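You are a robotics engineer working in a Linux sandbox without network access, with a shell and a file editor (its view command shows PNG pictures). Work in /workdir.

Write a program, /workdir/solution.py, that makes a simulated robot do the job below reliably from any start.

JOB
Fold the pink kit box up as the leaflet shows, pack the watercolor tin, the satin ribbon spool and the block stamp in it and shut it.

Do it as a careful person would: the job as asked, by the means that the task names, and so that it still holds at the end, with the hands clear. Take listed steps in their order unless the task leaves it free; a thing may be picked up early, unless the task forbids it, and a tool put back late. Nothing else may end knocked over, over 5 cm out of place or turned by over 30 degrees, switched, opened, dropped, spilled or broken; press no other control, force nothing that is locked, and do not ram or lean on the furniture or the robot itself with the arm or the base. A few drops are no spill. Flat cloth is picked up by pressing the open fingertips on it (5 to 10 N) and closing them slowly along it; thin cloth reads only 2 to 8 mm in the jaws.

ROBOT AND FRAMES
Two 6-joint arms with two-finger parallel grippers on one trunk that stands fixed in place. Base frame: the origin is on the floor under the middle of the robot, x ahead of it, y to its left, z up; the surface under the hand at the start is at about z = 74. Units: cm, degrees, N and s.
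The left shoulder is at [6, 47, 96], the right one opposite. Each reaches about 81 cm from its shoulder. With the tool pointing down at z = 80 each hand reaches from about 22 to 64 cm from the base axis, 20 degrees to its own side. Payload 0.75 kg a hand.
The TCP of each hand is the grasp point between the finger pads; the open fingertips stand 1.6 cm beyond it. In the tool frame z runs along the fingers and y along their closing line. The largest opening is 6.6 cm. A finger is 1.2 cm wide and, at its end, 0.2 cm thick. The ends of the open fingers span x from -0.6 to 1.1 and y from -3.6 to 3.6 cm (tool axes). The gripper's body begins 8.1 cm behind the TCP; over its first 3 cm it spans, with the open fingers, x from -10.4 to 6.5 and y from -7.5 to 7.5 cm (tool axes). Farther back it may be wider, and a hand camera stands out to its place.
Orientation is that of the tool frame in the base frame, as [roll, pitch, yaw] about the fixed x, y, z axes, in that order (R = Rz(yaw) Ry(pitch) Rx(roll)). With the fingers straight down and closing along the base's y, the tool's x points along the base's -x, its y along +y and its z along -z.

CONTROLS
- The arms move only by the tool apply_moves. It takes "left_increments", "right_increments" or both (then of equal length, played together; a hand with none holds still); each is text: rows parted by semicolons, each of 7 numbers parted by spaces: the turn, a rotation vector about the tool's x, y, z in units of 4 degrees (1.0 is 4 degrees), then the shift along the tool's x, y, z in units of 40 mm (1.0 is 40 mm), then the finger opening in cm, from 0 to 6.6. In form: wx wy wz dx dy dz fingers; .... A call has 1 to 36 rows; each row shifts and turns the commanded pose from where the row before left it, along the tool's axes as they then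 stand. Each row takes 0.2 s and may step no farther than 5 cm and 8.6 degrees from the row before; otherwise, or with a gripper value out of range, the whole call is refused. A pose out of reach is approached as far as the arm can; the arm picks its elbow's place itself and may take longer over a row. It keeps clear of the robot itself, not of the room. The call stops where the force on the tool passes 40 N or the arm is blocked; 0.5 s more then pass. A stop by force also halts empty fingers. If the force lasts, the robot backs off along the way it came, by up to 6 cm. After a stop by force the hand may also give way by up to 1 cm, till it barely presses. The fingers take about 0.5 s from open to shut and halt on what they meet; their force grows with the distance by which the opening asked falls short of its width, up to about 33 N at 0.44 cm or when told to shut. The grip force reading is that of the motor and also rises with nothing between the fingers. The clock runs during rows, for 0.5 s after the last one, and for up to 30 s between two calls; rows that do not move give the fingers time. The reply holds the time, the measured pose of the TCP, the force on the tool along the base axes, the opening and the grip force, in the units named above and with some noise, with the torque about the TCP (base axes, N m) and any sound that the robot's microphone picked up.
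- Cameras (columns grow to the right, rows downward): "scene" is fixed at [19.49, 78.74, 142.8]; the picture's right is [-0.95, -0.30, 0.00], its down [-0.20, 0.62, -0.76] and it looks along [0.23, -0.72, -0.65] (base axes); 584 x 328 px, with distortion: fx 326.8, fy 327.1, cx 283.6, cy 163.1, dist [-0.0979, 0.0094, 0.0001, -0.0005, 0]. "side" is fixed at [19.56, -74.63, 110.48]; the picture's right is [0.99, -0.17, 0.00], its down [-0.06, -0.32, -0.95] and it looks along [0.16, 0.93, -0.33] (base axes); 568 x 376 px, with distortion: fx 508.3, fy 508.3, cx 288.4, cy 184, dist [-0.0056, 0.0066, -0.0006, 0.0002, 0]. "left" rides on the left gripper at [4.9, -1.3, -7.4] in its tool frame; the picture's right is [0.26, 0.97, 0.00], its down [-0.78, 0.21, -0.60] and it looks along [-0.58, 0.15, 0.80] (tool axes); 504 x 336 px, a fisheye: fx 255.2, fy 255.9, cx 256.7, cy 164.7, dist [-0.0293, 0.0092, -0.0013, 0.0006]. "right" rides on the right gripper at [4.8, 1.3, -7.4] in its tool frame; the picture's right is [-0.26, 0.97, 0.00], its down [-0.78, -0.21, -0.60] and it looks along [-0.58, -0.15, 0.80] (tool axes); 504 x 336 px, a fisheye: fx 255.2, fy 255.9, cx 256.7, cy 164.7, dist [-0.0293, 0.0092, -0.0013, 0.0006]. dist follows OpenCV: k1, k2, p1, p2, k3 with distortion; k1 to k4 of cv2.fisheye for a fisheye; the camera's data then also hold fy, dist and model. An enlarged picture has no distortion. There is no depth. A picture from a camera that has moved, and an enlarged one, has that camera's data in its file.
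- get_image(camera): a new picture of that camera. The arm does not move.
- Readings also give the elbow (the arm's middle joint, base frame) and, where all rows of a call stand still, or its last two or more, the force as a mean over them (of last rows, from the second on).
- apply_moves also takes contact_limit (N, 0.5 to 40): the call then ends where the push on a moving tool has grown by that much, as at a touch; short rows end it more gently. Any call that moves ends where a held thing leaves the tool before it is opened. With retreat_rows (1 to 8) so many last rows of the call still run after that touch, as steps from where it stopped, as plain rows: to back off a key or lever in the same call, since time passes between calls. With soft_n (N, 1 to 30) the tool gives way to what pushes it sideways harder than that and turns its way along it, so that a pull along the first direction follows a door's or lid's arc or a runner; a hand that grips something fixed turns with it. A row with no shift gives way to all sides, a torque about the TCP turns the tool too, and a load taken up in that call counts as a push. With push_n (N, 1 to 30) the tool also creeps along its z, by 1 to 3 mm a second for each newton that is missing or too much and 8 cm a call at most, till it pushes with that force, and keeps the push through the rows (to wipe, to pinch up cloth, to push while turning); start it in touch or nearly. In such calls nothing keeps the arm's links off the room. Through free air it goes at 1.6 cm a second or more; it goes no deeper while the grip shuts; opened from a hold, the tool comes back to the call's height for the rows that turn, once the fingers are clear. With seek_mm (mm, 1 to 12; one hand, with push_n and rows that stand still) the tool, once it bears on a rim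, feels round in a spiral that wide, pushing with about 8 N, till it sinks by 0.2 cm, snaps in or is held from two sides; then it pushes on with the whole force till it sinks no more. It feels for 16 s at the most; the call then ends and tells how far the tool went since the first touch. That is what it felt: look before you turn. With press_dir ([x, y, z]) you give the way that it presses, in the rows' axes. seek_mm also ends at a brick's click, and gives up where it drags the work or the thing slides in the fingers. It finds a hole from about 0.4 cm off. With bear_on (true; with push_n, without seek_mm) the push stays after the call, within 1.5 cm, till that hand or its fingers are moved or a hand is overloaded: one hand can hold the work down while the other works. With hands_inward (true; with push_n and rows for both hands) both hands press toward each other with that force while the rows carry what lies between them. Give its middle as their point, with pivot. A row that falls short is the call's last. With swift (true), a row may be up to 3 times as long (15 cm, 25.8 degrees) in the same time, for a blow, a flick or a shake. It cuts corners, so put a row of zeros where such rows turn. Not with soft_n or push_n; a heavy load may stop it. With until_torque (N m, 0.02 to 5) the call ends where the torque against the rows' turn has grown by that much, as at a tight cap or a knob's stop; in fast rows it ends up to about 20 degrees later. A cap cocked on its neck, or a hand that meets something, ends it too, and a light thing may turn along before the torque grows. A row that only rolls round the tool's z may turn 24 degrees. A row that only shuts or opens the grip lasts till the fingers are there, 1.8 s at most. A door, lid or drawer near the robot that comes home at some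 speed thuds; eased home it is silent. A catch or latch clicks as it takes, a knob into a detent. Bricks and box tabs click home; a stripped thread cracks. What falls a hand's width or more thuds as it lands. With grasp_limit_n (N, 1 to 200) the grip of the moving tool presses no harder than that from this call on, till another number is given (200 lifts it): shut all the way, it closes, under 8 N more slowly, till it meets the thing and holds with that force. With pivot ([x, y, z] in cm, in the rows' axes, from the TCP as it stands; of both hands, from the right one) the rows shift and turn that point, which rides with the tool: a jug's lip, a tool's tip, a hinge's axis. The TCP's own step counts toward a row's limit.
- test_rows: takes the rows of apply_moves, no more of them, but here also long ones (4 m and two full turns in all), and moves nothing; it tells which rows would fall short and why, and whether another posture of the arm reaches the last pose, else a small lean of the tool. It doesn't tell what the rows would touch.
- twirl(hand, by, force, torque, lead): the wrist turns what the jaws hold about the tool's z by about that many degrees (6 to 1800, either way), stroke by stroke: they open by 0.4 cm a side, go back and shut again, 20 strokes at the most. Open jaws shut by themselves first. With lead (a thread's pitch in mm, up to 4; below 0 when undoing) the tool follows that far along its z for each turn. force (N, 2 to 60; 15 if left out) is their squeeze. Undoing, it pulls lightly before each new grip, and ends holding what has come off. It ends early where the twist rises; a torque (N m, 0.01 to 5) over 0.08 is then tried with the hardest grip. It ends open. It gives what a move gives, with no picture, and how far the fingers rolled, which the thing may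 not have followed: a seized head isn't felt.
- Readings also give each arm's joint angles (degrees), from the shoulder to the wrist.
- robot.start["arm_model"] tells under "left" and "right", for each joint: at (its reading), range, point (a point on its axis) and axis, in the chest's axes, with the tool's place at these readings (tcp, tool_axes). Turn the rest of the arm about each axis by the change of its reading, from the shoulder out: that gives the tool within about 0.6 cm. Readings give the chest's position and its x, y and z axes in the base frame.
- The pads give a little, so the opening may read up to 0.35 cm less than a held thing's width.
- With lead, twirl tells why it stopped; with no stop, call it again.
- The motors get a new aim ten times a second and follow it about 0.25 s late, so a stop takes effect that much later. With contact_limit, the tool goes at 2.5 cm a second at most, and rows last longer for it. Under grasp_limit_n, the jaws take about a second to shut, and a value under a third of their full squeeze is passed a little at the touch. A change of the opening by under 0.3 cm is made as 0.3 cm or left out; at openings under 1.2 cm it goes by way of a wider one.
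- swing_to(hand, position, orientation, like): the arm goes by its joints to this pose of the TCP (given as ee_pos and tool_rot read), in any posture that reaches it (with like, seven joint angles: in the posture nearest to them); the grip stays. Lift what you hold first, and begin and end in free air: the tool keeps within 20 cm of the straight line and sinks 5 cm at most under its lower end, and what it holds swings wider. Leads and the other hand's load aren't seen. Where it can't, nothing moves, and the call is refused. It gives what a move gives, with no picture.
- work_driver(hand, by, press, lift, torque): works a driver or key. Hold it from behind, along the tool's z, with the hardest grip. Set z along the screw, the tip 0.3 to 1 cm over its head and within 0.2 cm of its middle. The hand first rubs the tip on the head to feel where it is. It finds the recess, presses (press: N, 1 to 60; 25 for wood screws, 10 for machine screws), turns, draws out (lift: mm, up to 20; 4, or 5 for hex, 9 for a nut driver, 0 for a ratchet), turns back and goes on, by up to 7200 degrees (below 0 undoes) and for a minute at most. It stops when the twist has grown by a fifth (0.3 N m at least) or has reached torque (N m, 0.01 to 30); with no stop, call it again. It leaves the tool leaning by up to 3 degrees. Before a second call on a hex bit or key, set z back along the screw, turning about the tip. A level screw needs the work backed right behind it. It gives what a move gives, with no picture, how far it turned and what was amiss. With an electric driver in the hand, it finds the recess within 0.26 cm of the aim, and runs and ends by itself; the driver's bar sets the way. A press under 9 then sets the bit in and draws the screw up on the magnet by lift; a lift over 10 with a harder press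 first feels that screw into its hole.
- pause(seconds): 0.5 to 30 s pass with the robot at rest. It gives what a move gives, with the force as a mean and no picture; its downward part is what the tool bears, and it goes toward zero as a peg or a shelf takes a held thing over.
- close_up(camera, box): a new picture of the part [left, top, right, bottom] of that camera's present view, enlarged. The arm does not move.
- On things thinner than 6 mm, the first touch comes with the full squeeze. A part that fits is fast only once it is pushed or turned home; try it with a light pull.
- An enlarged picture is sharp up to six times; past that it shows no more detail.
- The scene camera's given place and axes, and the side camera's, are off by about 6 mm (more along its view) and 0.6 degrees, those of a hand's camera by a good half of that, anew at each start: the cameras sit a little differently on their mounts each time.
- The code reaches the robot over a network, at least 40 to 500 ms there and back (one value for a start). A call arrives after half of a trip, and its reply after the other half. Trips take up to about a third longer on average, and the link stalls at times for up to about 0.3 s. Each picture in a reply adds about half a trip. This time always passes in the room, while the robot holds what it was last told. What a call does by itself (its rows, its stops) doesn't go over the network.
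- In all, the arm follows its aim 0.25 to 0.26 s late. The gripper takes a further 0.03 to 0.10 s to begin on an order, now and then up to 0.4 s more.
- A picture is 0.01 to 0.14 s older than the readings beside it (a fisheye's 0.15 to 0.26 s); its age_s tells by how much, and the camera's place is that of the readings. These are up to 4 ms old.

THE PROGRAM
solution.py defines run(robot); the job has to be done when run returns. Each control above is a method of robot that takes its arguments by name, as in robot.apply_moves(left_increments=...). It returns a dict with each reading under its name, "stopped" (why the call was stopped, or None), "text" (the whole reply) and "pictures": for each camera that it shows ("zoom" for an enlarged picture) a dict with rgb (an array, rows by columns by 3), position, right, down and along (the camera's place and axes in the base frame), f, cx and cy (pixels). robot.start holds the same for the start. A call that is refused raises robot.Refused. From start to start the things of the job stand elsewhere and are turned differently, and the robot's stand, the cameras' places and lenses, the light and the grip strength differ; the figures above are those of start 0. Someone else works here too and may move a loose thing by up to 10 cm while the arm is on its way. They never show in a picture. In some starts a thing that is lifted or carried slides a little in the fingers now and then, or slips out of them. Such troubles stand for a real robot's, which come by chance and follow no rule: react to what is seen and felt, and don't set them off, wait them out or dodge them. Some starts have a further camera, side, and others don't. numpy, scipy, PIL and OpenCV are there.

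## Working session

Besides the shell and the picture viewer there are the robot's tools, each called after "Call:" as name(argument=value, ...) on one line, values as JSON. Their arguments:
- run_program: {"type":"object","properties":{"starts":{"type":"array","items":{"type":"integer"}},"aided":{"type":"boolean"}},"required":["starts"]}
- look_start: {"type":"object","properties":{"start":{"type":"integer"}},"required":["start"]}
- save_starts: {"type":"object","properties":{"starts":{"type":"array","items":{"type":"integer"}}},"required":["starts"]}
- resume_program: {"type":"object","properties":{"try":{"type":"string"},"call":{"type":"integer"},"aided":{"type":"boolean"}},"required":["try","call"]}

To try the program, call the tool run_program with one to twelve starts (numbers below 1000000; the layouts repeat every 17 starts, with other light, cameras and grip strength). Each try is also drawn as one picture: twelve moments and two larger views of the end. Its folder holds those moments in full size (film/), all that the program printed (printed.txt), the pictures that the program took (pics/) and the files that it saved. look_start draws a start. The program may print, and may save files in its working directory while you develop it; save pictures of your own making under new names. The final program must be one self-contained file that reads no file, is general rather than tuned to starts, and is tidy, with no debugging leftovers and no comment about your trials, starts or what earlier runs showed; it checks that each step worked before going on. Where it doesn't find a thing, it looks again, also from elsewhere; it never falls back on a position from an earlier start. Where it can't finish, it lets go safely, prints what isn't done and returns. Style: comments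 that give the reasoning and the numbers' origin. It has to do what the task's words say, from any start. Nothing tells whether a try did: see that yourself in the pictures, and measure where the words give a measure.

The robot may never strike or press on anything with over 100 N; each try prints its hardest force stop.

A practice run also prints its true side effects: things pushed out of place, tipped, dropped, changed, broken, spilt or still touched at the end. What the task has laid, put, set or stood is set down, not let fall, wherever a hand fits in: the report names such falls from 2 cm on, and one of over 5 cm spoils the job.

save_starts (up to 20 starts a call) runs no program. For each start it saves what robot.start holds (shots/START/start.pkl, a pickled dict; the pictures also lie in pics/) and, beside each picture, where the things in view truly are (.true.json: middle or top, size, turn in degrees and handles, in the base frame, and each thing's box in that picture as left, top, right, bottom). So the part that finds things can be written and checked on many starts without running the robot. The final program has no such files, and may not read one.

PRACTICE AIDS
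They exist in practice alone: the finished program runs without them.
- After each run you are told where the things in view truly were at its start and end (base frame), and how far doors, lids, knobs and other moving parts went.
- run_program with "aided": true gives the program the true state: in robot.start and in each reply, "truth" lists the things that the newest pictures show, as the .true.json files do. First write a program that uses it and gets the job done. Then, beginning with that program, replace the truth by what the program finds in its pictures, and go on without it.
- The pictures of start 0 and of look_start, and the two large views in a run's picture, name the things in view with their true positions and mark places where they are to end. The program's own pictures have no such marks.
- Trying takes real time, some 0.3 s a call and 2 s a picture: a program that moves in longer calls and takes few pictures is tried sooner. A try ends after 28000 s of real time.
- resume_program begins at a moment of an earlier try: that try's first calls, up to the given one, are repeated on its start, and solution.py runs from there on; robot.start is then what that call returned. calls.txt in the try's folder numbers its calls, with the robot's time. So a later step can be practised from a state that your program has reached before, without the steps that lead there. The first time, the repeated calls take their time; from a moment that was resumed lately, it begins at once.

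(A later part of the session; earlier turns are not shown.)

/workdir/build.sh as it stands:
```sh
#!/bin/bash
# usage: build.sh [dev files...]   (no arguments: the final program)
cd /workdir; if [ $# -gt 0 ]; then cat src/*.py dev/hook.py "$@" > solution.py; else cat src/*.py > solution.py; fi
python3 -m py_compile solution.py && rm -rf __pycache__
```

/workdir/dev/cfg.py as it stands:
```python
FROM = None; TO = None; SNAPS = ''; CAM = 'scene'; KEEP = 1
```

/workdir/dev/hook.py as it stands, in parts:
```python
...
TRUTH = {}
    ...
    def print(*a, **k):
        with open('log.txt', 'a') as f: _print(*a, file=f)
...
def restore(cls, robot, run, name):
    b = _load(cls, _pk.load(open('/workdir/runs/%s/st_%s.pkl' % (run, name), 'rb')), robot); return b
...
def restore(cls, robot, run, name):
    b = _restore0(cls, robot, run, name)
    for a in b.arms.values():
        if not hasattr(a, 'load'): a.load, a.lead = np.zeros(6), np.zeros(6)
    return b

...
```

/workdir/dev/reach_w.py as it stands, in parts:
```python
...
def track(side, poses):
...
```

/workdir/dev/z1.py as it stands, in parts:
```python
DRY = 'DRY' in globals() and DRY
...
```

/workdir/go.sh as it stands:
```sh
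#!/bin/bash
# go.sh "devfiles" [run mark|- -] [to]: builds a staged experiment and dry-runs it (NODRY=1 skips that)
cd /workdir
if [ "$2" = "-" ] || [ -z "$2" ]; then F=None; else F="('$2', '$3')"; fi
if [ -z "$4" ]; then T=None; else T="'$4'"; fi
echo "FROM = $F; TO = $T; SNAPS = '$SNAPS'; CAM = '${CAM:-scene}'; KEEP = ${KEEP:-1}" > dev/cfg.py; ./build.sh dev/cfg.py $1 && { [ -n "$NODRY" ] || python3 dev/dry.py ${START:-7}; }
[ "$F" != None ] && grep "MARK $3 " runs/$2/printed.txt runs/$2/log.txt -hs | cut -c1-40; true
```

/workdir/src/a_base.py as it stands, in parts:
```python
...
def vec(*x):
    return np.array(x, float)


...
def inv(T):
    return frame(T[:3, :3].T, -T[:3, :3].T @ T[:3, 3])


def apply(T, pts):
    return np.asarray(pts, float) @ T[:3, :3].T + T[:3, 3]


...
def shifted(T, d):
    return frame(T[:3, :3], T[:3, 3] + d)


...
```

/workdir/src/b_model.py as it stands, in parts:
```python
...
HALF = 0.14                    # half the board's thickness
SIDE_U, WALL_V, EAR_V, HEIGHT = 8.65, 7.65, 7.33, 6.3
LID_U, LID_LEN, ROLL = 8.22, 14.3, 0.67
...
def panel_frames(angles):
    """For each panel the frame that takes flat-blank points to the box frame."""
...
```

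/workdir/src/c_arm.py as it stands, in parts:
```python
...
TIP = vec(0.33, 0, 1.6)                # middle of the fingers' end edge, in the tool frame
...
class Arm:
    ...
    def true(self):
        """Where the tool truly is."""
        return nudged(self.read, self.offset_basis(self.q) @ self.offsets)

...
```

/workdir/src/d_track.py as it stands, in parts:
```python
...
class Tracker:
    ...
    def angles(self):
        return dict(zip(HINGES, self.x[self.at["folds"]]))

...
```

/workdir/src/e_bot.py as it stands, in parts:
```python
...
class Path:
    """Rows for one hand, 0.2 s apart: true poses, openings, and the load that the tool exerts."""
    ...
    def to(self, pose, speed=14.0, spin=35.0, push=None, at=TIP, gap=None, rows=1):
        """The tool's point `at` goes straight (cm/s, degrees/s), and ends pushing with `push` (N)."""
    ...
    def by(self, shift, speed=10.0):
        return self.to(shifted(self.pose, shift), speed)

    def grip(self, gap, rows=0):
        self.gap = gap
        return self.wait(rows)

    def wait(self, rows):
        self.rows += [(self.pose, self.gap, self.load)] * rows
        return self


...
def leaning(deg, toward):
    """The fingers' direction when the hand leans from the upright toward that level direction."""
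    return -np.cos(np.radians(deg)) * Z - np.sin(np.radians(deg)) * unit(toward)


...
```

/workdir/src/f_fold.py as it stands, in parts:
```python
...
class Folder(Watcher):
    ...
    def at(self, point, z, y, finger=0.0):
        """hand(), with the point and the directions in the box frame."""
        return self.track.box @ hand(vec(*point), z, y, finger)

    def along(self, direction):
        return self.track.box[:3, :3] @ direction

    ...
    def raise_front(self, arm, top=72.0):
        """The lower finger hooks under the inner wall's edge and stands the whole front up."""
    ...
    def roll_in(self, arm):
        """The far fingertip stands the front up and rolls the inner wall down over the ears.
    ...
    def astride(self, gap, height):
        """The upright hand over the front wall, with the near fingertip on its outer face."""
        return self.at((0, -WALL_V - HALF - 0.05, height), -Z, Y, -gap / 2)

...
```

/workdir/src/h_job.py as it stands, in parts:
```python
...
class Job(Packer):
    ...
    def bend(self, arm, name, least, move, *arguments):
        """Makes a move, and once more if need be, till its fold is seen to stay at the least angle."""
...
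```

```bash
cd /workdir; for s in 34 46; do echo == $s; sed -n '/MARK front_ears/,$p' runs/082_start$s/log.txt | cut -c1-190 | head -60; done
```

```text
== 34
MARK front_ears call 259 t=498.9 box [40.0, 5.1, 74.1] 1.0 tilt 0 
   . raised front box [40.0, 5.1, 74.1] 1.0 tilt 0 frontearL=89.3 frontearR=89.3 front=81.2 rim=7.3 inner=27.6
   see[265] 0.96 [40.0, 5.1] 1.0 err [-0.18 -0.49 -0.3 ] frontearL=88.3 frontearR=88.1 front=43.1 rim=1.4 inner=18.1  
   squeezed   90.5 54.3 123.1 tab [-6.82  0.44] tip [ 0.1  -7.16  1.73] gap 0.99 Fz -7.9
   eased      90.1 45.3 122.6 tab [-5.86  0.66] tip [-0.04 -6.79  1.06] gap 1.96 Fz 4.2
   squeezed   90.4 55.8 122.2 tab [-6.87  0.43] tip [-0.16 -7.3   1.23] gap 1.01 Fz -9.9
   eased      90.3 45.3 123.8 tab [-5.99  0.63] tip [ 0.21 -6.91  1.24] gap 1.82 Fz 4.6
   [272] STOP stopped in row 10 (right hand): the held thing left the tool; the commanded pose is now th [-0.8, 1.2, 3.6] [2.7, 4.5, -0.7]
   squeezed   90.4 57.1 121.0 tab [-6.88  0.41] tip [-0.22 -7.27  1.45] gap 1.01 Fz -7.5
   eased      90.0 46.8 120.6 tab [-5.8   0.66] tip [-0.03 -6.81  1.1 ] gap 2.07 Fz 5.3
   [275] STOP stopped in row 10 (right hand): the held thing left the tool; the commanded pose is now th [-1.6, 1.8, 3.3] [3.4, 4.0, 1.5]
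   squeezed   90.5 56.8 122.4 tab [-7.    0.41] tip [-0.4  -7.38  1.55] gap 0.86 Fz -8.7
   eased      90.1 46.2 121.9 tab [-5.88  0.64] tip [-0.18 -6.84  0.66] gap 2.03 Fz 3.3
   pressed    47.6 31.9 75.4 tab [-6.36  7.96] tip [ 0.05 -7.28  8.19] gap 0.0 Fz -6.0
   see[286] 0.77 [39.8, 4.8] -1.0 err [-0.22 -0.45  0.32] front=47.6 rim=31.9 inner=75.3 !! front 70 not 48, rim 2 not 32, inner 16 not 75
   squeezed   90.5 55.6 122.6 tab [-6.9   0.43] tip [-0.21 -7.24  1.39] gap 0.95 Fz -3.9
   eased      89.9 48.7 119.6 tab [-5.88  0.63] tip [-0.13 -6.86  1.05] gap 2.0 Fz 4.2
   squeezed   90.4 56.1 122.1 tab [-6.89  0.42] tip [-0.47 -7.35  1.44] gap 1.03 Fz -4.0
   eased      89.9 48.0 119.2 tab [-5.77  0.66] tip [-0.04 -6.86  1.31] gap 2.05 Fz 3.6
   squeezed   90.4 55.7 122.1 tab [-6.85  0.43] tip [-0.26 -7.35  1.19] gap 1.03 Fz -5.2
   eased      90.1 47.5 120.7 tab [-5.88  0.63] tip [ 0.1  -6.89  1.14] gap 1.94 Fz 5.4
   squeezed   90.4 56.2 122.1 tab [-6.9   0.42] tip [-0.23 -7.41  1.28] gap 1.01 Fz -4.2
   eased      89.9 48.0 119.7 tab [-5.82  0.64] tip [-0.05 -6.95  1.31] gap 2.03 Fz 3.6
   squeezed   90.4 56.4 121.8 tab [-6.89  0.42] tip [-0.22 -7.44  1.32] gap 1.03 Fz -7.5
   eased      89.9 47.8 119.3 tab [-5.76  0.66] tip [ 0.08 -6.97  1.45] gap 2.02 Fz 5.1
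   squeezed   90.4 55.9 122.0 tab [-6.86  0.42] tip [-0.05 -7.45  1.45] gap 1.01 Fz -3.4
   eased      89.8 47.8 118.5 tab [-5.68  0.68] tip [ 0.19 -6.94  1.46] gap 2.09 Fz 5.1
   pressed    48.9 32.3 75.3 tab [-6.16  7.9 ] tip [-0.04 -7.08  8.37] gap 0.0 Fz -6.7
   see[311] 0.91 [39.6, 4.5] -2.0 err [-0.23 -0.41 -0.31] front=48.9 !! rim 54 not 32, inner 43 not 75
   [314] STOP stopped in row 7 (right hand): the held thing left the tool; the commanded pose is now the [-1.2, 2.4, 3.3] [-2.7, -1.8, 0.9]
   squeezed   90.4 57.6 121.3 tab [-6.96  0.41] tip [-0.4  -7.06  1.2 ] gap 0.94 Fz -3.7
   eased      89.9 49.2 119.2 tab [-5.89  0.62] tip [-0.29 -6.62  0.82] gap 2.0 Fz 3.6
   [318] STOP stopped in row 10 (right hand): the held thing left the tool; the commanded pose is now th [-1.0, 1.4, 3.9] [-8.0, -10.8, -0.6]
   squeezed   90.4 57.7 120.6 tab [-6.9   0.41] tip [-0.44 -7.12  1.5 ] gap 1.03 Fz -7.1
   eased      89.9 48.4 119.6 tab [-5.85  0.63] tip [-0.03 -6.72  1.  ] gap 2.02 Fz 4.7
   [321] STOP stopped in row 10 (right hand): the held thing left the tool; the commanded pose is now th [-1.8, 1.1, 2.3] [-7.7, -9.3, -0.7]
   squeezed   90.4 57.8 120.7 tab [-6.92  0.4 ] tip [-0.36 -7.32  1.41] gap 1.01 Fz -9.4
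   [323] STOP stopped in row 2 (left hand): the force on the tool passed its limit at 40 N (the readings [-0.8, 0.7, 0.6] [-9.4, -11.2, 1.2]
Trouble: a move was stopped: stopped in row 2 (left hand): the force on the tool passed its limit at 40 N (the readings are from after the stop); the commanded pose is now the measured one
   TROUBLE at call 323 box [39.1, 3.9, 74.2] -4.0 tilt 0 frontearL=89.6 frontearR=89.6 front=89.8 rim=48.9 inner=117.8
   left tip [-0.35  5.25  0.45] gap 0.0 F [-0.8  0.7  0.6] q [ 37.  38. 104.  59.  30.  78.]
   right tip [-0.35 -7.35  1.58] gap 2.02 F [ -9.4 -11.2   1.2] q [52. 53. 60.  2. 67. 54.]
   see[335] 0.92 [38.8, 5.1] -3.0 err [-0.23 -0.49  0.17] frontearL=88.5 frontearR=88.5? front=51.9 rim=32.7 inner=75.4 !! rim 55 not 33, inner 44 not 75
   see[340] 0.94 [38.8, 5.1] -3.0 err [-0.23 -0.5   0.12]  !! rim 58 not 33, inner 47 not 75
   see[346] 0.94 [38.8, 5.0] -3.0 err [-0.2  -0.41  0.14]  !! rim 59 not 33, inner 49 not 75
   squeezed   90.5 55.9 122.6 tab [-6.93  0.42] tip [-0.36 -7.18  1.36] gap 0.94 Fz -4.2
   eased      90.1 49.5 120.3 tab [-6.03  0.58] tip [-0.46 -6.91  1.09] gap 2.03 Fz 2.5
   squeezed   90.5 56.7 121.9 tab [-6.93  0.41] tip [-0.7  -7.3   1.53] gap 1.01 Fz -9.5
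   eased      89.9 49.0 119.2 tab [-5.87  0.62] tip [-0.33 -6.9   1.39] gap 2.07 Fz 3.1
   [354] STOP stopped in row 10 (right hand): the held thing left the tool; the commanded pose is now th [-2.4, 1.7, 3.6] [-2.0, -1.3, 0.1]
   squeezed   90.4 56.6 121.2 tab [-6.85  0.42] tip [-0.59 -7.39  1.69] gap 1.01 Fz 3.4
   eased      90.0 48.4 120.2 tab [-5.91  0.62] tip [-0.28 -6.92  0.76] gap 2.02 Fz 4.9
   [357] STOP stopped in row 10 (right hand): the held thing left the tool; the commanded pose is now th [-1.8, 1.7, 4.1] [-7.0, -10.0, -0.6]
   squeezed   90.4 57.4 120.7 tab [-6.88  0.41] tip [-0.36 -7.46  1.22] gap 1.03 Fz -10.0
   [359] STOP stopped in row 1 (left hand): the force on the tool passed its limit at 40 N (the readings [-1.9, 1.3, 0.5] [-7.7, -10.0, 0.3]
Trouble: a move was stopped: stopped in row 1 (left hand): the force on the tool passed its limit at 40 N (the readings are from after the stop); the commanded pose is now the measured one
   TROUBLE at call 359 box [38.6, 4.6, 74.1] -4.0 tilt 0 frontearL=89.8 frontearR=89.8 front=90.2 rim=52.7 inner=120.4
   left tip [-0.1   4.82  0.41] gap 0.0 F [-1.9  1.3  0.5] q [ 37.  38. 104.  58.  32.  75.]
   right tip [-0.37 -7.42  1.39] gap 1.48 F [ -7.7 -10.    0.3] q [53. 53. 61.  2. 67. 55.]
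   see[371] 0.91 [38.4, 5.3] -2.0 err [-0.24 -0.49 -0.47] frontearL=88.4 frontearR=88.4? front=51.9 rim=32.8 inner=75.4 !! rim 55 not 33, inner 44 not 75
== 46
MARK front_ears call 256 t=445.1 box [40.2, 4.7, 74.1] -3.0 tilt 0 
   . raised front box [40.2, 4.7, 74.1] -3.0 tilt 0 frontearR=89.3 front=76.6 rim=9.3 inner=43.8
   see[262] 0.97 [40.2, 4.7] -3.0 err [-0.03  0.09 -0.3 ] frontearR=88.3 front=40.4 rim=1.4 inner=25.1  
   [264] STOP stopped in row 9 (right hand): the held thing left the tool; the commanded pose is now the [-1.4, 1.8, 3.5] [-1.9, -1.0, 1.2]
   squeezed   90.5 51.9 124.4 tab [-6.72  0.47] tip [-0.1  -7.31  1.64] gap 1.07 Fz -8.3
   eased      90.4 40.1 127.1 tab [-5.83  0.71] tip [ 0.17 -6.89  1.17] gap 1.97 Fz 4.5
   squeezed   90.5 57.5 121.6 tab [-6.98  0.4 ] tip [-0.11 -7.52  1.14] gap 0.92 Fz -9.8
   eased      90.2 45.3 123.0 tab [-5.9   0.65] tip [ 0.01 -6.99  0.81] gap 1.99 Fz 4.1
   [270] STOP stopped in row 10 (right hand): the held thing left the tool; the commanded pose is now th [-1.8, 1.3, 3.9] [2.5, 3.6, -0.4]
   squeezed   90.4 58.6 120.9 tab [-7.02  0.39] tip [-0.12 -7.49  1.06] gap 0.84 Fz -11.1
   [272] STOP stopped in row 8 (right hand): the force on the tool passed its limit at 40 N (the reading [-2.0, 0.9, 2.6] [-4.4, -5.8, -0.3]
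Trouble: a move was stopped: stopped in row 8 (right hand): the force on the tool passed its limit at 40 N (the readings are from after the stop); the commanded pose is now the measured one
   TROUBLE at call 272 box [40.0, 4.4, 74.1] -5.0 tilt 0 sideL=90.7 frontearL=90.0 frontearR=90.0 front=90.4 rim=54.9 inner=121.0
   left tip [0.11 4.72 0.39] gap 0.0 F [-2.   0.9  2.6] q [34. 40. 99. 59. 35. 81.]
   right tip [-0.36 -7.64  0.09] gap 1.89 F [-4.4 -5.8 -0.3] q [53. 56. 57. -1. 69. 52.]
   see[286] 0.05 [31.8, -20.6] 44.0 err [ -9.56   3.16 -69.96]  sideL=91.6 backearL=-10.6 front=83.5 rim=34.4 inner=95.9 back=-1.8 wingR=-1.5 !! backearL -42 not -11, front 75 not 84, rim 2 
Trouble: the box cannot be made out
   TROUBLE at call 286 box [31.8, -20.6, 91.1] 44.0 tilt 42 
   left tip [-8.82 23.64 18.73] gap 6.4 F [ 8.8 -4.4 -2.5] q [ 26.  -5. 119.  15.  63. -39.]
   right tip [ -5.05 -28.2   19.79] gap 6.59 F [ 6.2  5.9 -0.5] q [ 36.   0. 111.   9.  63. -35.]
   see[300] 0.04 [32.2, -22.0] 65.0 err [ 15.47  33.52 -99.78]  frontearL=89.3 backearL=-22.3 frontearR=89.2 front=76.7 rim=33.2 inner=87.2 back=7.3 lid=5.8 wingR=1.5 !! backearL -42 not -22
Trouble: the box cannot be made out
   TROUBLE at call 300 box [32.2, -22.0, 89.0] 65.0 tilt 55 
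   left tip [-8.62 23.79 18.72] gap 6.4 F [0.7 0.6 4.7] q [ 26.  -5. 118.  14.  63. -38.]
   right tip [ -5.68 -28.15  18.72] gap 6.59 F [1.1 1.1 4.1] q [ 37.   1. 112.   9.  63. -35.]
   see[314] 0.03 [32.3, -22.4] 64.0 err [  15.3    31.87 -102.46]  back=8.3 !! backearL -42 not -22, front 55 not 76, rim 2 not 33, inner 23 not 87, back -0 not 8, lid 0 not 6
Trouble: the box cannot be made out
   TROUBLE at call 314 box [32.3, -22.4, 89.2] 64.0 tilt 55 
   left tip [-8.48 23.63 18.76] gap 6.4 F [0.9 0.4 5.4] q [ 26.  -4. 118.  14.  63. -37.]
   right tip [ -5.54 -28.27  18.95] gap 6.59 F [2.4 0.9 4.3] q [ 37.   1. 112.   9.  63. -35.]
GAVE UP front_wall box [32.4, -22.5, 89.2] 64.0 tilt 55 back=9.1
```

```bash
cd /workdir && for s in 36 38 39 42 43 47 50 35; do echo == $s; grep -E "Trouble|STOP|!!|put back|Backing" runs/082_start$s/log.txt | cut -c1-170 | head -12; sed -n '/MARK front_ears/,/MARK front_wall/p' runs/082_start$s/log.txt | grep -E "squeezed|raised|see" | head -4 | cut -c1-150; done
```

```text
== 36
   [61] STOP stopped in row 7 (right hand): the held thing left the tool; the commanded pose is now the [3.4, -2.8, 2.4] [-2.0, -1.2, 1.1]
   see[285] 0.91 [40.5, 5.5] 0.0 err [-0.24 -0.13  0.11] sideL=88.0 frontearL=86.0 !! frontearL -2 not 86
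   [299] STOP stopped in row 13 (right hand): the held thing left the tool; the commanded pose is now th [-1.0, 1.5, 3.3] [1.5, -0.2, 1.8]
   see[360] 0.82 [40.4, 5.4] 0.0 err [-0.26 -0.16 -0.3 ] wingR=60.8 !! rim 84 not 89
   see[367] 0.86 [40.4, 5.4] -1.0 err [-0.21 -0.06  0.4 ] lid=-1.2 flap=57.1 !! rim 84 not 89
   see[374] 0.82 [40.4, 5.4] -1.0 err [-0.22 -0.08  0.43] wingR=98.7 !! rim 84 not 89
   see[380] 0.80 [40.4, 5.4] -1.0 err [-0.21 -0.07  0.29] wingL=93.9 !! rim 84 not 89
   see[390] 0.82 [40.5, 5.2] -1.0 err [-0.27  0.01  0.19] lid=0.2 !! rim 84 not 89
   see[395] 0.79 [39.6, -3.3] 0.0 err [-0.16 -0.13 -0.19] back=38.3 !! rim 84 not 89
   . raised front box [40.5, 5.5, 74.1] 0.0 tilt 0 frontearR=89.4 front=81.4 rim=6.5 inner=24.6
   see[297] 0.94 [40.5, 5.5] 0.0 err [-0.24 -0.15  0.08] frontearR=88.3 front=42.9 rim=1.4 inner=16.9  
   squeezed   90.0 70.0 110.0 tab [-7.02  0.28] tip [-0.07 -7.24  1.4 ] gap 0.85 Fz -9.8
   squeezed   89.7 82.1 98.2 tab [-7.02  0.15] tip [-0.23 -7.38  1.6 ] gap 1.02 Fz -6.8
== 38
   see[282] 0.90 [39.8, 5.3] 1.0 err [ 0.48 -0.51  0.19] backearR=87.2 !! rim 84 not 89
   see[289] 0.85 [40.0, 5.2] 1.0 err [ 0.45 -0.52 -0.58] backearL=88.3 !! backearL 78 not 88, rim 84 not 89
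   see[299] 0.78 [40.1, 5.3] 0.0 err [ 0.47 -0.36  0.36] back=36.6 flap=1.4 !! backearL 78 not 88, rim 84 not 89
   see[305] 0.81 [40.1, 5.4] 0.0 err [ 0.44 -0.46  0.18] lid=-1.2 wingL=60.4 !! rim 84 not 89
   see[311] 0.87 [40.0, 5.4] 0.0 err [ 0.51 -0.51  0.34] lid=-0.1 wingR=60.1 !! rim 84 not 89
   see[320] 0.76 [40.1, 5.4] 0.0 err [ 0.44 -0.46 -0.15] flap=56.6 !! backearL 79 not 88, rim 84 not 89, lid -8 not -1
   see[327] 0.76 [40.0, 5.4] 1.0 err [ 0.44 -0.55 -0.5 ] wingR=96.2 !! backearL 79 not 88, rim 84 not 89, lid -8 not -1
   see[335] 0.73 [40.0, 5.3] 0.0 err [ 0.4  -0.57 -0.22] wingL=93.0 !! backearL 78 not 88, rim 84 not 89, wingL 52 not 93
   see[341] 0.80 [40.0, 5.3] 0.0 err [ 0.48 -0.59 -0.42] rim=89.5 wingL=95.2 !! backearL 78 not 88, rim 84 not 90
   see[351] 0.81 [40.0, 5.2] 0.0 err [ 0.54 -0.34  0.03] lid=0.2 !! backearL 78 not 88, rim 84 not 90
   see[356] 0.84 [38.8, -3.0] 1.0 err [ 0.5  -0.4  -0.54] back=37.7 !! backearL 78 not 88, rim 84 not 90
   see[361] 0.80 [38.8, -3.0] 1.0 err [ 0.47 -0.43 -0.6 ] rim=88.6 !! backearL 78 not 88
   . raised front box [40.1, 5.7, 74.1] 1.0 tilt 0 frontearR=89.4 front=81.8 rim=6.8 inner=25.1
   see[249] 0.96 [40.1, 5.7] 1.0 err [ 0.28 -0.5  -0.21] frontearR=88.2 front=43.2 rim=1.4 inner=16.9  
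   squeezed   90.0 70.7 109.4 tab [-7.03  0.27] tip [-0.16 -7.17  1.64] gap 0.82 Fz -3.7
   squeezed   89.7 80.3 100.0 tab [-7.02  0.17] tip [-0.42 -7.35  1.6 ] gap 1.02 Fz -6.8
== 39
   [233] STOP stopped in row 13 (right hand): the held thing left the tool; the commanded pose is now th [-0.1, -0.5, 1.9] [-3.5, -2.4, 1.8]
   see[349] 0.55 [39.7, -4.5] 1.0 err [-0.16  0.85 -1.3 ]  !! backearL 92 not 86, flap 62 not 56
   see[432] 0.86 [39.9, -4.8] 1.0 err [ 0.15 -0.04 -0.46]  !! backearL 84 not 90, wingR 83 not 98
   . raised front box [39.8, 4.9, 74.1] 0.0 tilt 0 frontearR=89.4 front=82.5 rim=7.0 inner=26.4
   see[231] 0.96 [39.8, 4.9] 0.0 err [ 0.21 -0.04 -0.14] frontearR=88.4 front=43.8 rim=1.4 inner=17.6  
   squeezed   90.0 69.8 110.2 tab [-7.02  0.28] tip [-0.09 -7.17  1.44] gap 0.85 Fz -8.7
   squeezed   89.7 81.7 98.6 tab [-7.02  0.15] tip [-0.31 -7.21  1.21] gap 1.0 Fz -7.8
== 42
   [252] STOP stopped in row 14 (right hand): the held thing left the tool; the commanded pose is now th [-1.7, 1.5, 2.6] [0.5, 0.4, 1.1]
   see[282] 0.86 [39.8, 5.1] 1.0 err [0.03 0.01 0.49] backearR=86.8 !! rim 84 not 89
   see[289] 0.89 [39.9, 5.0] 1.0 err [0.08 0.04 0.08] backearL=86.4 !! rim 84 not 89
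   see[299] 0.86 [40.0, 4.7] 0.0 err [-0.06  0.15  0.18] backearL=87.3 backearR=87.5 back=36.2 flap=1.4 !! backearL 82 not 87, rim 84 not 89
   see[305] 0.88 [40.0, 4.8] 0.0 err [-0.07  0.09  0.35] lid=-0.4 wingL=60.2 !! rim 84 not 89
   see[311] 0.88 [40.0, 4.9] 0.0 err [-0.13 -0.07  0.45] wingR=60.6 !! rim 84 not 89
   see[318] 0.86 [39.9, 4.9] 0.0 err [-0.03 -0.02  0.51] backearL=86.4 backearR=86.7 lid=-0.7 flap=56.5 !! rim 84 not 89
   see[326] 0.81 [39.9, 4.9] 1.0 err [-0.05  0.01 -0.18] wingR=100.4 !! rim 84 not 89
   see[332] 0.85 [40.0, 4.8] 0.0 err [-0.02  0.01  0.02] wingL=94.4 !! rim 84 not 90
   see[342] 0.93 [40.0, 4.6] 0.0 err [-0.13  0.08 -0.22] lid=0.2 !! rim 84 not 90
   see[347] 0.88 [39.5, -3.4] 0.0 err [-0.09  0.07  0.07] backearL=87.2 backearR=87.4 back=37.8 !! backearL 82 not 87, rim 84 not 90
   [398] STOP stopped in row 6 (right hand): the held thing left the tool; the commanded pose is now the [0.0, 0.6, 0.2] [7.8, 2.4, -0.9]
   . raised front box [40.1, 5.1, 74.1] 1.0 tilt 0 frontearL=89.3 sideR=91.1 frontearR=89.3 front=81.4 rim=7.2 inner=27.4
   see[250] 0.96 [40.1, 5.1] 1.0 err [ 0.05  0.01 -0.34] frontearL=88.1 frontearR=87.9 front=43.0 rim=1.4 inner=18.0  
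   squeezed   90.0 69.4 110.6 tab [-7.02  0.29] tip [ 0.08 -7.21  1.47] gap 0.85 Fz -6.4
   squeezed   89.7 81.1 99.2 tab [-7.02  0.16] tip [-0.36 -7.31  1.33] gap 0.93 Fz -1.4
== 43
   [131] STOP stopped in row 19 (left hand): the held thing left the tool; the commanded pose is now the [-1.5, 0.7, 1.7] [0.4, 0.9, 0.4]
   . raised front box [40.2, 5.1, 74.1] 0.0 tilt 0 frontearL=89.4 frontearR=89.4 front=82.8 rim=6.8 inner=25.0
   see[267] 0.96 [40.2, 5.1] 0.0 err [-0.15 -0.37 -0.16] frontearL=88.6 frontearR=88.4 front=43.9 rim=1.4 inner=16.7  
   squeezed   90.0 70.6 109.5 tab [-7.03  0.27] tip [ 0.03 -7.15  1.71] gap 0.9 Fz -9.2
   squeezed   89.7 82.0 98.3 tab [-7.02  0.15] tip [-0.19 -7.25  1.35] gap 1.06 Fz -8.9
== 47
   [353] STOP stopped in row 10 (right hand): the held thing left the tool; the commanded pose is now th [-0.6, 1.0, 3.1] [-1.8, -2.7, 1.1]
   [435] STOP stopped in row 13 (left hand): the force on the tool passed its limit at 40 N (the reading [9.2, -4.3, -4.1] [-0.9, -0.7, -0.1]
Trouble: a move was stopped: stopped in row 13 (left hand): the force on the tool passed its limit at 40 N (the readings are from after the stop); the commanded pose is n
   . raised front box [40.0, 5.0, 74.1] 0.0 tilt 0 frontearL=89.4 frontearR=89.4 front=82.5 rim=6.7 inner=26.1
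   see[351] 0.96 [40.0, 5.0] 0.0 err [ 0.19 -0.2  -0.34] frontearL=88.2 frontearR=88.3 front=43.7 rim=1.4 inner=17.7  
   squeezed   90.0 70.2 109.9 tab [-7.03  0.28] tip [ 0.14 -7.21  1.85] gap 0.87 Fz -7.4
   squeezed   89.7 81.7 98.6 tab [-7.02  0.15] tip [-0.15 -7.29  1.54] gap 1.09 Fz -7.6
== 50
   [212] STOP stopped in row 14 (right hand): the held thing left the tool; the commanded pose is now th [-2.9, 0.3, 3.2] [-0.4, 0.7, 0.8]
   see[245] 0.85 [39.9, 4.7] 0.0 err [-0.16 -0.07  0.44] backearR=85.8 !! rim 84 not 89
   see[252] 0.86 [40.1, 4.7] 0.0 err [-0.21 -0.15 -0.09] backearL=88.3 !! rim 84 not 89
   see[262] 0.83 [40.1, 4.6] -1.0 err [-0.07  0.01  0.58] backearR=87.1 back=36.5 flap=1.4 !! rim 84 not 89
   see[268] 0.84 [40.2, 4.7] -1.0 err [-0.2  -0.05  0.3 ] lid=-1.3 wingL=60.8 !! rim 84 not 89
   see[274] 0.81 [40.2, 4.7] -1.0 err [-0.19 -0.04  0.3 ] lid=-0.6 wingR=60.7 !! rim 84 not 89
   see[281] 0.83 [40.2, 4.7] -1.0 err [-0.13 -0.02  0.16] backearR=85.8 flap=57.0 !! rim 84 not 89
   see[289] 0.82 [40.1, 4.7] -1.0 err [-0.09 -0.05  0.6 ] wingR=99.8 !! rim 84 not 89
   see[295] 0.82 [40.2, 4.7] -1.0 err [-0.09 -0.08 -0.08] wingL=95.0 !! rim 84 not 89, wingL 90 not 95
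   see[305] 0.85 [40.0, 4.6] -1.0 err [-0.06 -0.03  0.3 ] backearR=86.9 lid=0.2 !! rim 84 not 89
   see[310] 0.86 [39.4, -3.5] 1.0 err [-0.08  0.01 -0.29] back=37.6 !! rim 84 not 89
   see[402] 0.82 [39.4, -3.4] 1.0 err [-0.25 -0.13  0.19]  !! inner 95 not 90
   . raised front box [40.1, 5.0, 74.1] 0.0 tilt 0 frontearL=89.2 frontearR=89.4 front=81.6 rim=6.9 inner=27.0
   see[210] 0.91 [40.1, 5.0] 0.0 err [-0.21 -0.16  0.49] frontearL=87.8 frontearR=88.4 front=43.2 rim=1.4 inner=18.1  
   squeezed   90.0 70.5 109.7 tab [-7.04  0.27] tip [-0.19 -7.26  1.13] gap 0.82 Fz -9.9
   squeezed   89.7 79.3 101.0 tab [-7.03  0.18] tip [-0.05 -7.38  1.41] gap 1.04 Fz -6.7
== 35
   see[236] 0.92 [39.7, 5.2] 1.0 err [ 0.17 -0.2  -0.22] sideL=89.8 frontearL=87.6 !! frontearL -1 not 88
   [250] STOP stopped in row 11 (right hand): the held thing left the tool; the commanded pose is now th [-2.2, 1.5, 5.2] [-2.3, -2.1, 1.0]
   see[267] 0.81 [39.7, 5.0] 0.0 err [ 0.2  -0.16 -0.16]  !! rim 84 not 89, inner 96 not 90
   see[276] 0.83 [39.7, 5.0] -1.0 err [ 0.2  -0.26  0.12] backearR=85.0 !! rim 84 not 90
   see[283] 0.79 [39.9, 4.9] -1.0 err [ 0.12 -0.28 -0.24] backearL=84.9 !! rim 84 not 90
   see[293] 0.92 [39.8, 4.8] -1.0 err [ 0.16 -0.23  0.16] backearL=86.4 backearR=86.5 back=36.3 flap=1.4 !! rim 84 not 90
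   see[299] 0.94 [39.8, 4.9] -1.0 err [ 0.16 -0.25  0.05] sideL=90.2 lid=-0.8 wingL=60.9 !! rim 84 not 90
   see[305] 0.96 [39.8, 4.9] -1.0 err [ 0.14 -0.24  0.08] lid=-0.1 wingR=60.5 !! rim 84 not 90
   see[312] 0.94 [39.8, 4.9] -1.0 err [ 0.15 -0.17  0.03] backearL=84.9 backearR=85.0 lid=-0.8 flap=57.1 !! rim 84 not 90, inner 96 not 90
   see[320] 0.93 [39.8, 4.9] -1.0 err [ 0.14 -0.2   0.08] wingR=100.1 !! rim 84 not 90, inner 96 not 90
   see[327] 0.90 [39.8, 4.9] -1.0 err [ 0.16 -0.2  -0.03] wingL=95.0 !! rim 84 not 90, inner 96 not 90
   see[337] 0.88 [39.9, 4.8] -1.0 err [ 0.14 -0.17  0.09] backearR=86.3 lid=0.2 !! rim 84 not 90, inner 96 not 90
   . raised front box [39.7, 5.3, 74.1] 1.0 tilt 0 frontearR=89.4 front=82.6 rim=7.5 inner=26.1
   see[248] 0.96 [39.7, 5.3] 1.0 err [ 0.15 -0.31 -0.29] frontearR=88.4 front=43.9 rim=1.4 inner=16.7  
   squeezed   90.0 69.4 110.7 tab [-7.03  0.29] tip [ 0.05 -7.34  1.63] gap 0.84 Fz -7.7
   squeezed   89.7 81.3 99.0 tab [-7.02  0.15] tip [-0.12 -7.44  1.46] gap 0.96 Fz -7.1
```

```bash
cd /workdir && sed -n 1,60p src/b_model.py && cat > dev/z2.py <<'E'
def trace(b, label=''):
    f, r, i = (TRUTH[n]['now'] for n in ('front', 'rim', 'inner'))
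    F = panel_frames(dict(b.track.angles, front=f, rim=r, inner=i))
    t = TRUTH['pink kit box']; moved = np.r_[np.array(t['centre'][:2]) - b.box0, 0]
    B = inv(shifted(b.track.box, moved)) @ b.right.true()
    far, near = (apply(B, TIP + k * b.right.opening / 2 * Y) for k in (1, -1))
    loc = apply(inv(F['inner']), far)
    print('   %-6s %5.1f %5.1f %5.1f  r %.2f off %.2f' % (label, f, r, i, -loc[1] - WALL_V - HEIGHT - ROLL, -loc[2] - HALF), 'far', far[1:], 'near', near[1:], 'F', b.right.force[1:], 'mv', moved[:2])
class Dev(Dev):
    split = 0
    def play(self, *paths, **k):
        if not self.split or DRY: return super().play(*paths, **k)
        p = paths[0]; rows = p.rows; n = self.split; first = getattr(p, 'skip', 0)
        cuts = [0] + list(range(len(rows) - n * ((len(rows) - 1) // n), len(rows) + 1, n))
        for a, z in zip(cuts, cuts[1:]):
            q = Path(p.arm); q.rows = rows[a:z]; r = super().play(q, **dict(k, free=False)); trace(self, str(z))
        return r
def run(robot):
    b = restore(Dev, robot, *FROM)
    b.bend(b.right, "front", 33, lambda arm, _: b.raise_front(arm))
    b.box0 = np.array(TRUTH['pink kit box']['centre'][:2])
    print({n: round(b.track.angles[n], 1) for n in ('front', 'rim', 'inner')})
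    b.split = 4; b.roll_in(b.right)
E
NODRY=1 ./go.sh "dev/z1.py dev/z2.py" 082_start34 front_ears
```

```text
# ---------------------------------------------------------------- the kit box
# Box frame: origin in the middle of the floor panel, in the board's middle plane; x (u) across
# the blank, y (v) toward the lid, z up. Sizes are those of the die-cut, measured on the flat blank.

HALF = 0.14                    # half the board's thickness
SIDE_U, WALL_V, EAR_V, HEIGHT = 8.65, 7.65, 7.33, 6.3
LID_U, LID_LEN, ROLL = 8.22, 14.3, 0.67


class Panel:
    """Outline in the flat blank, starting with the two ends of the hinge; cut lists the free edges."""

    def __init__(self, parent, hinge, axis, outline, creases=()):
        self.parent, self.hinge, self.axis = parent, vec(*hinge, 0), np.asarray(axis, float)
        self.outline = np.array(outline, float)
        self.cut = [i for i in range(1, len(outline)) if i not in creases]


def make_panels():
    def mirrored(half):
        return [(-half[0][0], half[0][1])] + half + [(-u, v) for u, v in half[:0:-1]]

    top = WALL_V + HEIGHT
    p = {"floor": Panel(None, (0, 0), Z, mirrored([(SIDE_U, -WALL_V), (SIDE_U, WALL_V)]), (1, 2, 3))}
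    for s, n in ((-1, "L"), (1, "R")):
        p["side" + n] = Panel("floor", (s * SIDE_U, 0), -s * Y, [
            (s * SIDE_U, -EAR_V), (s * SIDE_U, EAR_V), (s * 14.88, EAR_V), (s * 14.88, -EAR_V)], (1, 3))
        for e, m in ((-1, "front"), (1, "back")):
            p[m + "ear" + n] = Panel("side" + n, (s * 11.8, e * EAR_V), e * X, [(s * u, e * v) for u, v in [
                (8.92, EAR_V), (14.72, EAR_V), (14.72, 11.3), (13.72, 13.22), (8.92, 13.22)]])
    p["front"] = Panel("floor", (0, -WALL_V), -X, mirrored([(8.72, -WALL_V), (8.72, -top)]), (2,))
    p["rim"] = Panel("front", (0, -top), -X, mirrored([(8.35, -top), (8.35, -top - ROLL)]), (2,))
    p["inner"] = Panel("rim", (0, -top - ROLL), -X, mirrored([
        (8.35, -top - ROLL), (8.1, -20.6), (6.5, -20.6), (6.3, -20.87), (3.2, -20.87), (3.0, -20.6)]))
    p["back"] = Panel("floor", (0, WALL_V), X, mirrored([(8.62, WALL_V), (8.62, top)]), (2,))
    p["lid"] = Panel("back", (0, top), X, mirrored([(LID_U, top), (LID_U, top + LID_LEN)]), (1, 2, 3))
    for s, n in ((-1, "L"), (1, "R")):
        p["wing" + n] = Panel("lid", (s * LID_U, 21), -s * Y, [(s * u, v) for u, v in [
            (LID_U, 14.63), (LID_U, 27.55), (13.65, 25.5), (13.65, 20.7), (12.6, 18.8), (11.4, 17.0),
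            (10.25, 15.6), (9.1, 14.8)]])
    p["flap"] = Panel("lid", (0, top + LID_LEN), X, mirrored([(7.7, top + LID_LEN), (6.57, 33.7)]))
    return p


PANELS = make_panels()
HINGES = [n for n in PANELS if n != "floor"]


def panel_frames(angles):
    """For each panel the frame that takes flat-blank points to the box frame."""
    frames = {"floor": np.eye(4)}
    for n in HINGES:
        p = PANELS[n]
        frames[n] = frames[p.parent] @ turn_about(p.hinge, p.axis, angles[n])
    return frames


def in_polygon(poly, pts):
MARK front_ears call 259 t=498.9 box [40
```

Call:
resume_program(try="082_start34", call=259, aided=true)

```text
start 34: the program ran to its end; ended at 548 s after 23 calls; force stops 0; side effects: kit box is still touched; kit box front is still touched; kit box inner is still touched; picture: runs/083_start34/film.png
truly, at the start (base frame, cm): pink kit box middle [34.3, 12.3, 74.1], turned 0.0 degrees; watercolor tin middle [30.4, -16.0, 74.8], turned 59.0 degrees; pink kit box inside top [34.3, 12.5, 74.3], turned 0.0 degrees; satin ribbon spool middle [50.9, -9.7, 74.8], turned -133.0 degrees; block stamp middle [52.4, -24.3, 74.8], turned -85.0 degrees; pink kit box left side middle [22.5, 12.3, 74.1], turned to -0.0 degrees (shut 90.0, open 0.0); pink kit box left front ear middle [22.5, 2.0, 74.1], turned to -0.0 degrees (shut 90.0, open 0.0); pink kit box front wall middle [34.3, 1.5, 74.1], turned to -0.0 degrees (shut 90.0, open 0.0); pink kit box wall top middle [34.3, -2.0, 74.1], turned to -0.0 degrees (shut 90.0, open 0.0); pink kit box inner wall middle [34.3, -5.5, 74.1], turned to -0.0 degrees (shut 90.0, open 0.0); pink kit box left back ear middle [22.5, 22.6, 74.1], turned to 0.0 degrees (shut 90.0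, open 0.0); pink kit box back wall middle [34.3, 23.1, 74.1], turned to -0.0 degrees (shut 90.0, open 0.0); pink kit box right side middle [46.1, 12.3, 74.1], turned to -0.0 degrees (shut 90.0, open 0.0); pink kit box right front ear middle [46.1, 2.0, 74.1], turned to -0.0 degrees (shut 90.0, open 0.0); pink kit box right back ear middle [46.1, 22.6, 74.1], turned to 0.0 degrees (shut 90.0, open 0.0); pink kit box left lid wing middle [23.7, 33.8, 74.1], turned to 0.0 degrees (shut 90.0, open 0.0)
truly, at the end (base frame, cm): pink kit box middle [40.0, 5.1, 74.1], turned 1.0 degrees; watercolor tin middle [41.1, -27.8, 74.8], turned 30.0 degrees; pink kit box inside top [40.0, 5.2, 74.3], turned 1.0 degrees; satin ribbon spool middle [47.4, -35.7, 74.8], turned -133.0 degrees; block stamp middle [52.4, -24.3, 74.8], turned -85.0 degrees; pink kit box inner wall middle [40.1, -0.8, 77.5], turned to 60.0 degrees (shut 90.0, open 0.0); pink kit box front wall middle [40.2, -2.6, 77.3], turned to 89.0 degrees (shut 90.0, open 0.0); pink kit box wall top middle [40.1, -2.3, 80.4], turned to 97.3 degrees (shut 90.0, open 0.0); pink kit box back wall middle [39.9, 15.9, 74.2], turned to 0.0 degrees (shut 90.0, open 0.0); pink kit box right front ear middle [45.8, -2.2, 77.2], turned to 89.6 degrees (shut 90.0, open 0.0); pink kit box left front ear middle [34.5, -2.3, 77.2], turned to 89.6 degrees (shut 90.0, open 0.0); pink kit box right side middle [48.6, 5.2, 77.3], turned to 91.2 degrees (shut 90.0, open 0.0); pink kit box left side middle [31.5, 5.0, 77.3], turned to 91.2 degrees (shut 90.0, open 0.0); pink kit box left back ear middle [29.4, 14.5, 77.3], turned to -40.8 degrees (shut 90.0, open 0.0); pink kit box right back ear middle [50.4, 14.8, 77.3], turned to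 -40.7 degrees (shut 90.0, open 0.0); pink kit box lid middle [39.7, 26.2, 74.2], turned to -0.0 degrees (shut 90.0, open 0.0)
truly, parts that move: pink kit box left side turns from 90 (shut) to 0 (open) degrees: -0 at the start, -0 to 159.6 on the way, 91.2 at the end; pink kit box left front ear turns from 90 (shut) to 0 (open) degrees: -0 at the start, -73.3 to 153.1 on the way, 89.6 at the end; pink kit box front wall turns from 90 (shut) to 0 (open) degrees: -0 at the start, -0.1 to 90.4 on the way, 89 at the end; pink kit box wall top turns from 90 (shut) to 0 (open) degrees: -0 at the start, -0 to 97.3 on the way, 97.3 at the end; pink kit box inner wall turns from 90 (shut) to 0 (open) degrees: -0 at the start, -0 to 60 on the way, 60 at the end; pink kit box left back ear turns from 90 (shut) to 0 (open) degrees: 0 at the start, -73.2 to 0 on the way, -40.8 at the end; pink kit box back wall turns from 90 (shut) to 0 (open) degrees: -0 at the start, -0 to -0 on the way, 0 at the end; pink kit box right side turns from 90 (shut) to 0 (open) degrees: -0 at the start, -0 to 160.2 on the way, 91.2 at the end
```

```bash
cd /workdir && cut -c1-170 runs/083_start34/log.txt
```

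```text
   . raised front box [40.0, 5.1, 74.1] 1.0 tilt 0 sideL=91.3 frontearL=89.3 backearL=-40.8 sideR=91.4 frontearR=89.3 backearR=-40.8 front=81.2 rim=7.4 inner=27.9
   see[265] 0.96 [40.0, 5.1] 1.0 err [-0.19 -0.49 -0.3 ] frontearL=88.3 frontearR=88.1 front=43.1 rim=1.4 inner=18.1  
{'front': np.float64(43.9), 'rim': np.float64(1.8), 'inner': np.float64(16.3)}
   2       43.0   1.4  18.1  r 11.29 off -4.23 far [-14.32  16.66] near [-19.6   12.99] F [ 6.8 -2.8] mv [0. 0.]
   6       43.0   1.4  18.1  r 3.02 off 3.53 far [-17.39   5.75] near [-18.81   3.08] F [1.3 3.2] mv [0. 0.]
   10      43.0   1.4  18.1  r 1.59 off 0.94 far [-14.42   5.68] near [-15.84   3.01] F [-4.5  5.2] mv [0. 0.]
   14      57.7   1.4  18.0  r 1.39 off 0.06 far [-11.87   7.21] near [-13.27   4.54] F [-2.2 -6.8] mv [0. 0.]
   18      73.4   1.4  18.0  r 1.36 off -0.01 far [-9.69  8.04] near [-11.11   5.38] F [-2.5 -4.7] mv [0. 0.]
   22      90.4   2.6  18.4  r 1.38 off -0.16 far [-7.05  8.24] near [-8.46  5.57] F [-6.7  5.8] mv [0. 0.]
   26      90.4   6.7  23.6  r 1.55 off -0.20 far [-6.68  8.27] near [-8.08  5.63] F [-8.9  3.2] mv [0. 0.]
   30      90.4  11.3  29.9  r 1.62 off -0.21 far [-6.34  8.12] near [-8.05  5.64] F [-7.  -4.5] mv [0. 0.]
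   34      90.4  16.9  36.0  r 1.65 off -0.21 far [-6.04  7.87] near [-7.97  5.53] F [-5.6  0. ] mv [0. 0.]
   38      90.4  26.5  37.8  r 1.68 off -0.25 far [-5.74  7.52] near [-7.84  5.23] F [-6.5  9.8] mv [0. 0.]
   42      90.2  33.7  39.0  r 1.67 off -0.23 far [-5.63  7.26] near [-7.68  5.39] F [-1.6  4.9] mv [0. 0.]
   46      86.7  70.4  40.1  r 1.63 off -0.17 far [-5.85  6.04] near [-7.92  4.25] F [-4.1 10.1] mv [0. 0.]
   50      85.0  81.5  39.3  r 1.70 off -0.13 far [-6.02  5.7 ] near [-8.2   4.18] F [-3.3  9.4] mv [0. 0.]
   54      86.4  83.4  43.8  r 2.32 off -0.09 far [-5.43  5.17] near [-8.3   4.24] F [-6.7  9.1] mv [0. 0.]
   58      87.4  85.7  48.5  r 3.26 off -0.03 far [-4.76  4.29] near [-8.11  3.81] F [-9.8  5.5] mv [0. 0.]
   62      88.8  97.0  48.3  r 4.17 off 0.03 far [-4.54  2.95] near [-7.91  2.95] F [-12.    5.3] mv [0. 0.]
   66      89.0  97.3  59.8  r 5.08 off 0.08 far [-4.83  1.67] near [-7.69  1.68] F [-4.1  5.7] mv [0. 0.]
```

```bash
cd /workdir && cat > dev/z2.py <<'E'
def trace(b, label=''):
    f, r, i = (TRUTH[n]['now'] for n in ('front', 'rim', 'inner'))
    F = panel_frames(dict(b.track.angles, front=f, rim=r, inner=i))
    t = TRUTH['pink kit box']; moved = np.r_[np.array(t['centre'][:2]) - b.box0, 0]
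    B = inv(shifted(b.track.box, moved)) @ b.right.true()
    far, near = (apply(B, TIP + k * b.right.opening / 2 * Y) for k in (1, -1))
    loc = apply(inv(F['inner']), far)
    print('   %-3s %5.1f %5.1f %5.1f  r %.2f off %.2f' % (label, f, r, i, -loc[1] - WALL_V - HEIGHT - ROLL, -loc[2] - HALF), 'far', far[1:], 'near', near[1:], 'F', b.right.force[1:], 'mv', moved[1], t['centre'][2], t['tilt'])
def roll_in(self, arm, dr, k):
    def touch(front, rim, inner, r, lean, gap, clear=0.05):
        T = panel_frames(dict(a, front=front, rim=max(rim, a["rim"]), inner=max(inner, a["inner"])))["inner"]
        tip = apply(T, (0, -WALL_V - HEIGHT - ROLL - r, -HALF - clear))
        return self.at(tip, leaning(lean, -Y), Y, gap / 2), self.along(T[:3, 2])
    a = self.track.angles
    pose, _ = touch(a["front"], a["rim"], a["inner"], 1.3 + dr, 62, 3, 1.2)
    p = Path(arm).by(self.along(-2 * Y)).grip(3).to(shifted(pose, self.along(-3 * Y))).to(pose, 4)
    for front in np.linspace(a["front"], 90, 6):
        pose, way = touch(front, 5, a["inner"] + 4, 1.3 + dr, 62, 3)
        p.to(pose, 4, push=1.5 * way)
    self.play(p, free=False); trace(self); p = Path(arm)
    for n, (rim, inner, r, lean, gap, forward, down) in enumerate((
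            (12, 22, 1.3, 62, 3, 4, 0), (25, 24, 1.25, 55, 3, 5, 1), (40, 26, 1.2, 50, 3, 4, 4), (55, 26, 1.2, 47, 3, 2, 7),
            (70, 26, 1.2, 42, 2.6, 0, 8), (85, 26, 1.2, 41, 2.6, -1, 7), (92, 32, 1.5, 35, 2.6, -2, 6.5),
            (92, 40, 2.2, 18, 3.1, -2, 4.5), (90, 50, 3.2, 8, 3.3, -1, 2), (90, 58, 4.5, 0, 3.5, -1, 1))):
        p.to(touch(90, rim, inner, r + dr * (n < 7), lean, gap)[0], 2, push=self.along(vec(0, forward, -down)) * (k if n < 6 else 1), gap=gap, rows=3).wait(1)
        if n in (1, 3, 5, 7): self.play(p, free=False); trace(self, str(n)); p = Path(arm)
    self.play(p.to(self.astride(2.9, 1.2), 2, gap=2.9, rows=3), free=False); trace(self)
def run(robot):
    b = restore(Dev, robot, *FROM)
    b.bend(b.right, "front", 33, lambda arm, _: b.raise_front(arm))
    b.box0 = np.array(TRUTH['pink kit box']['centre'][:2])
    roll_in(b, b.right, DR, 1.2)
DR = -1.0
E
NODRY=1 ./go.sh "dev/z1.py dev/z2.py" 082_start34 front_ears
```

```text
MARK front_ears call 259 t=498.9 box [40
```

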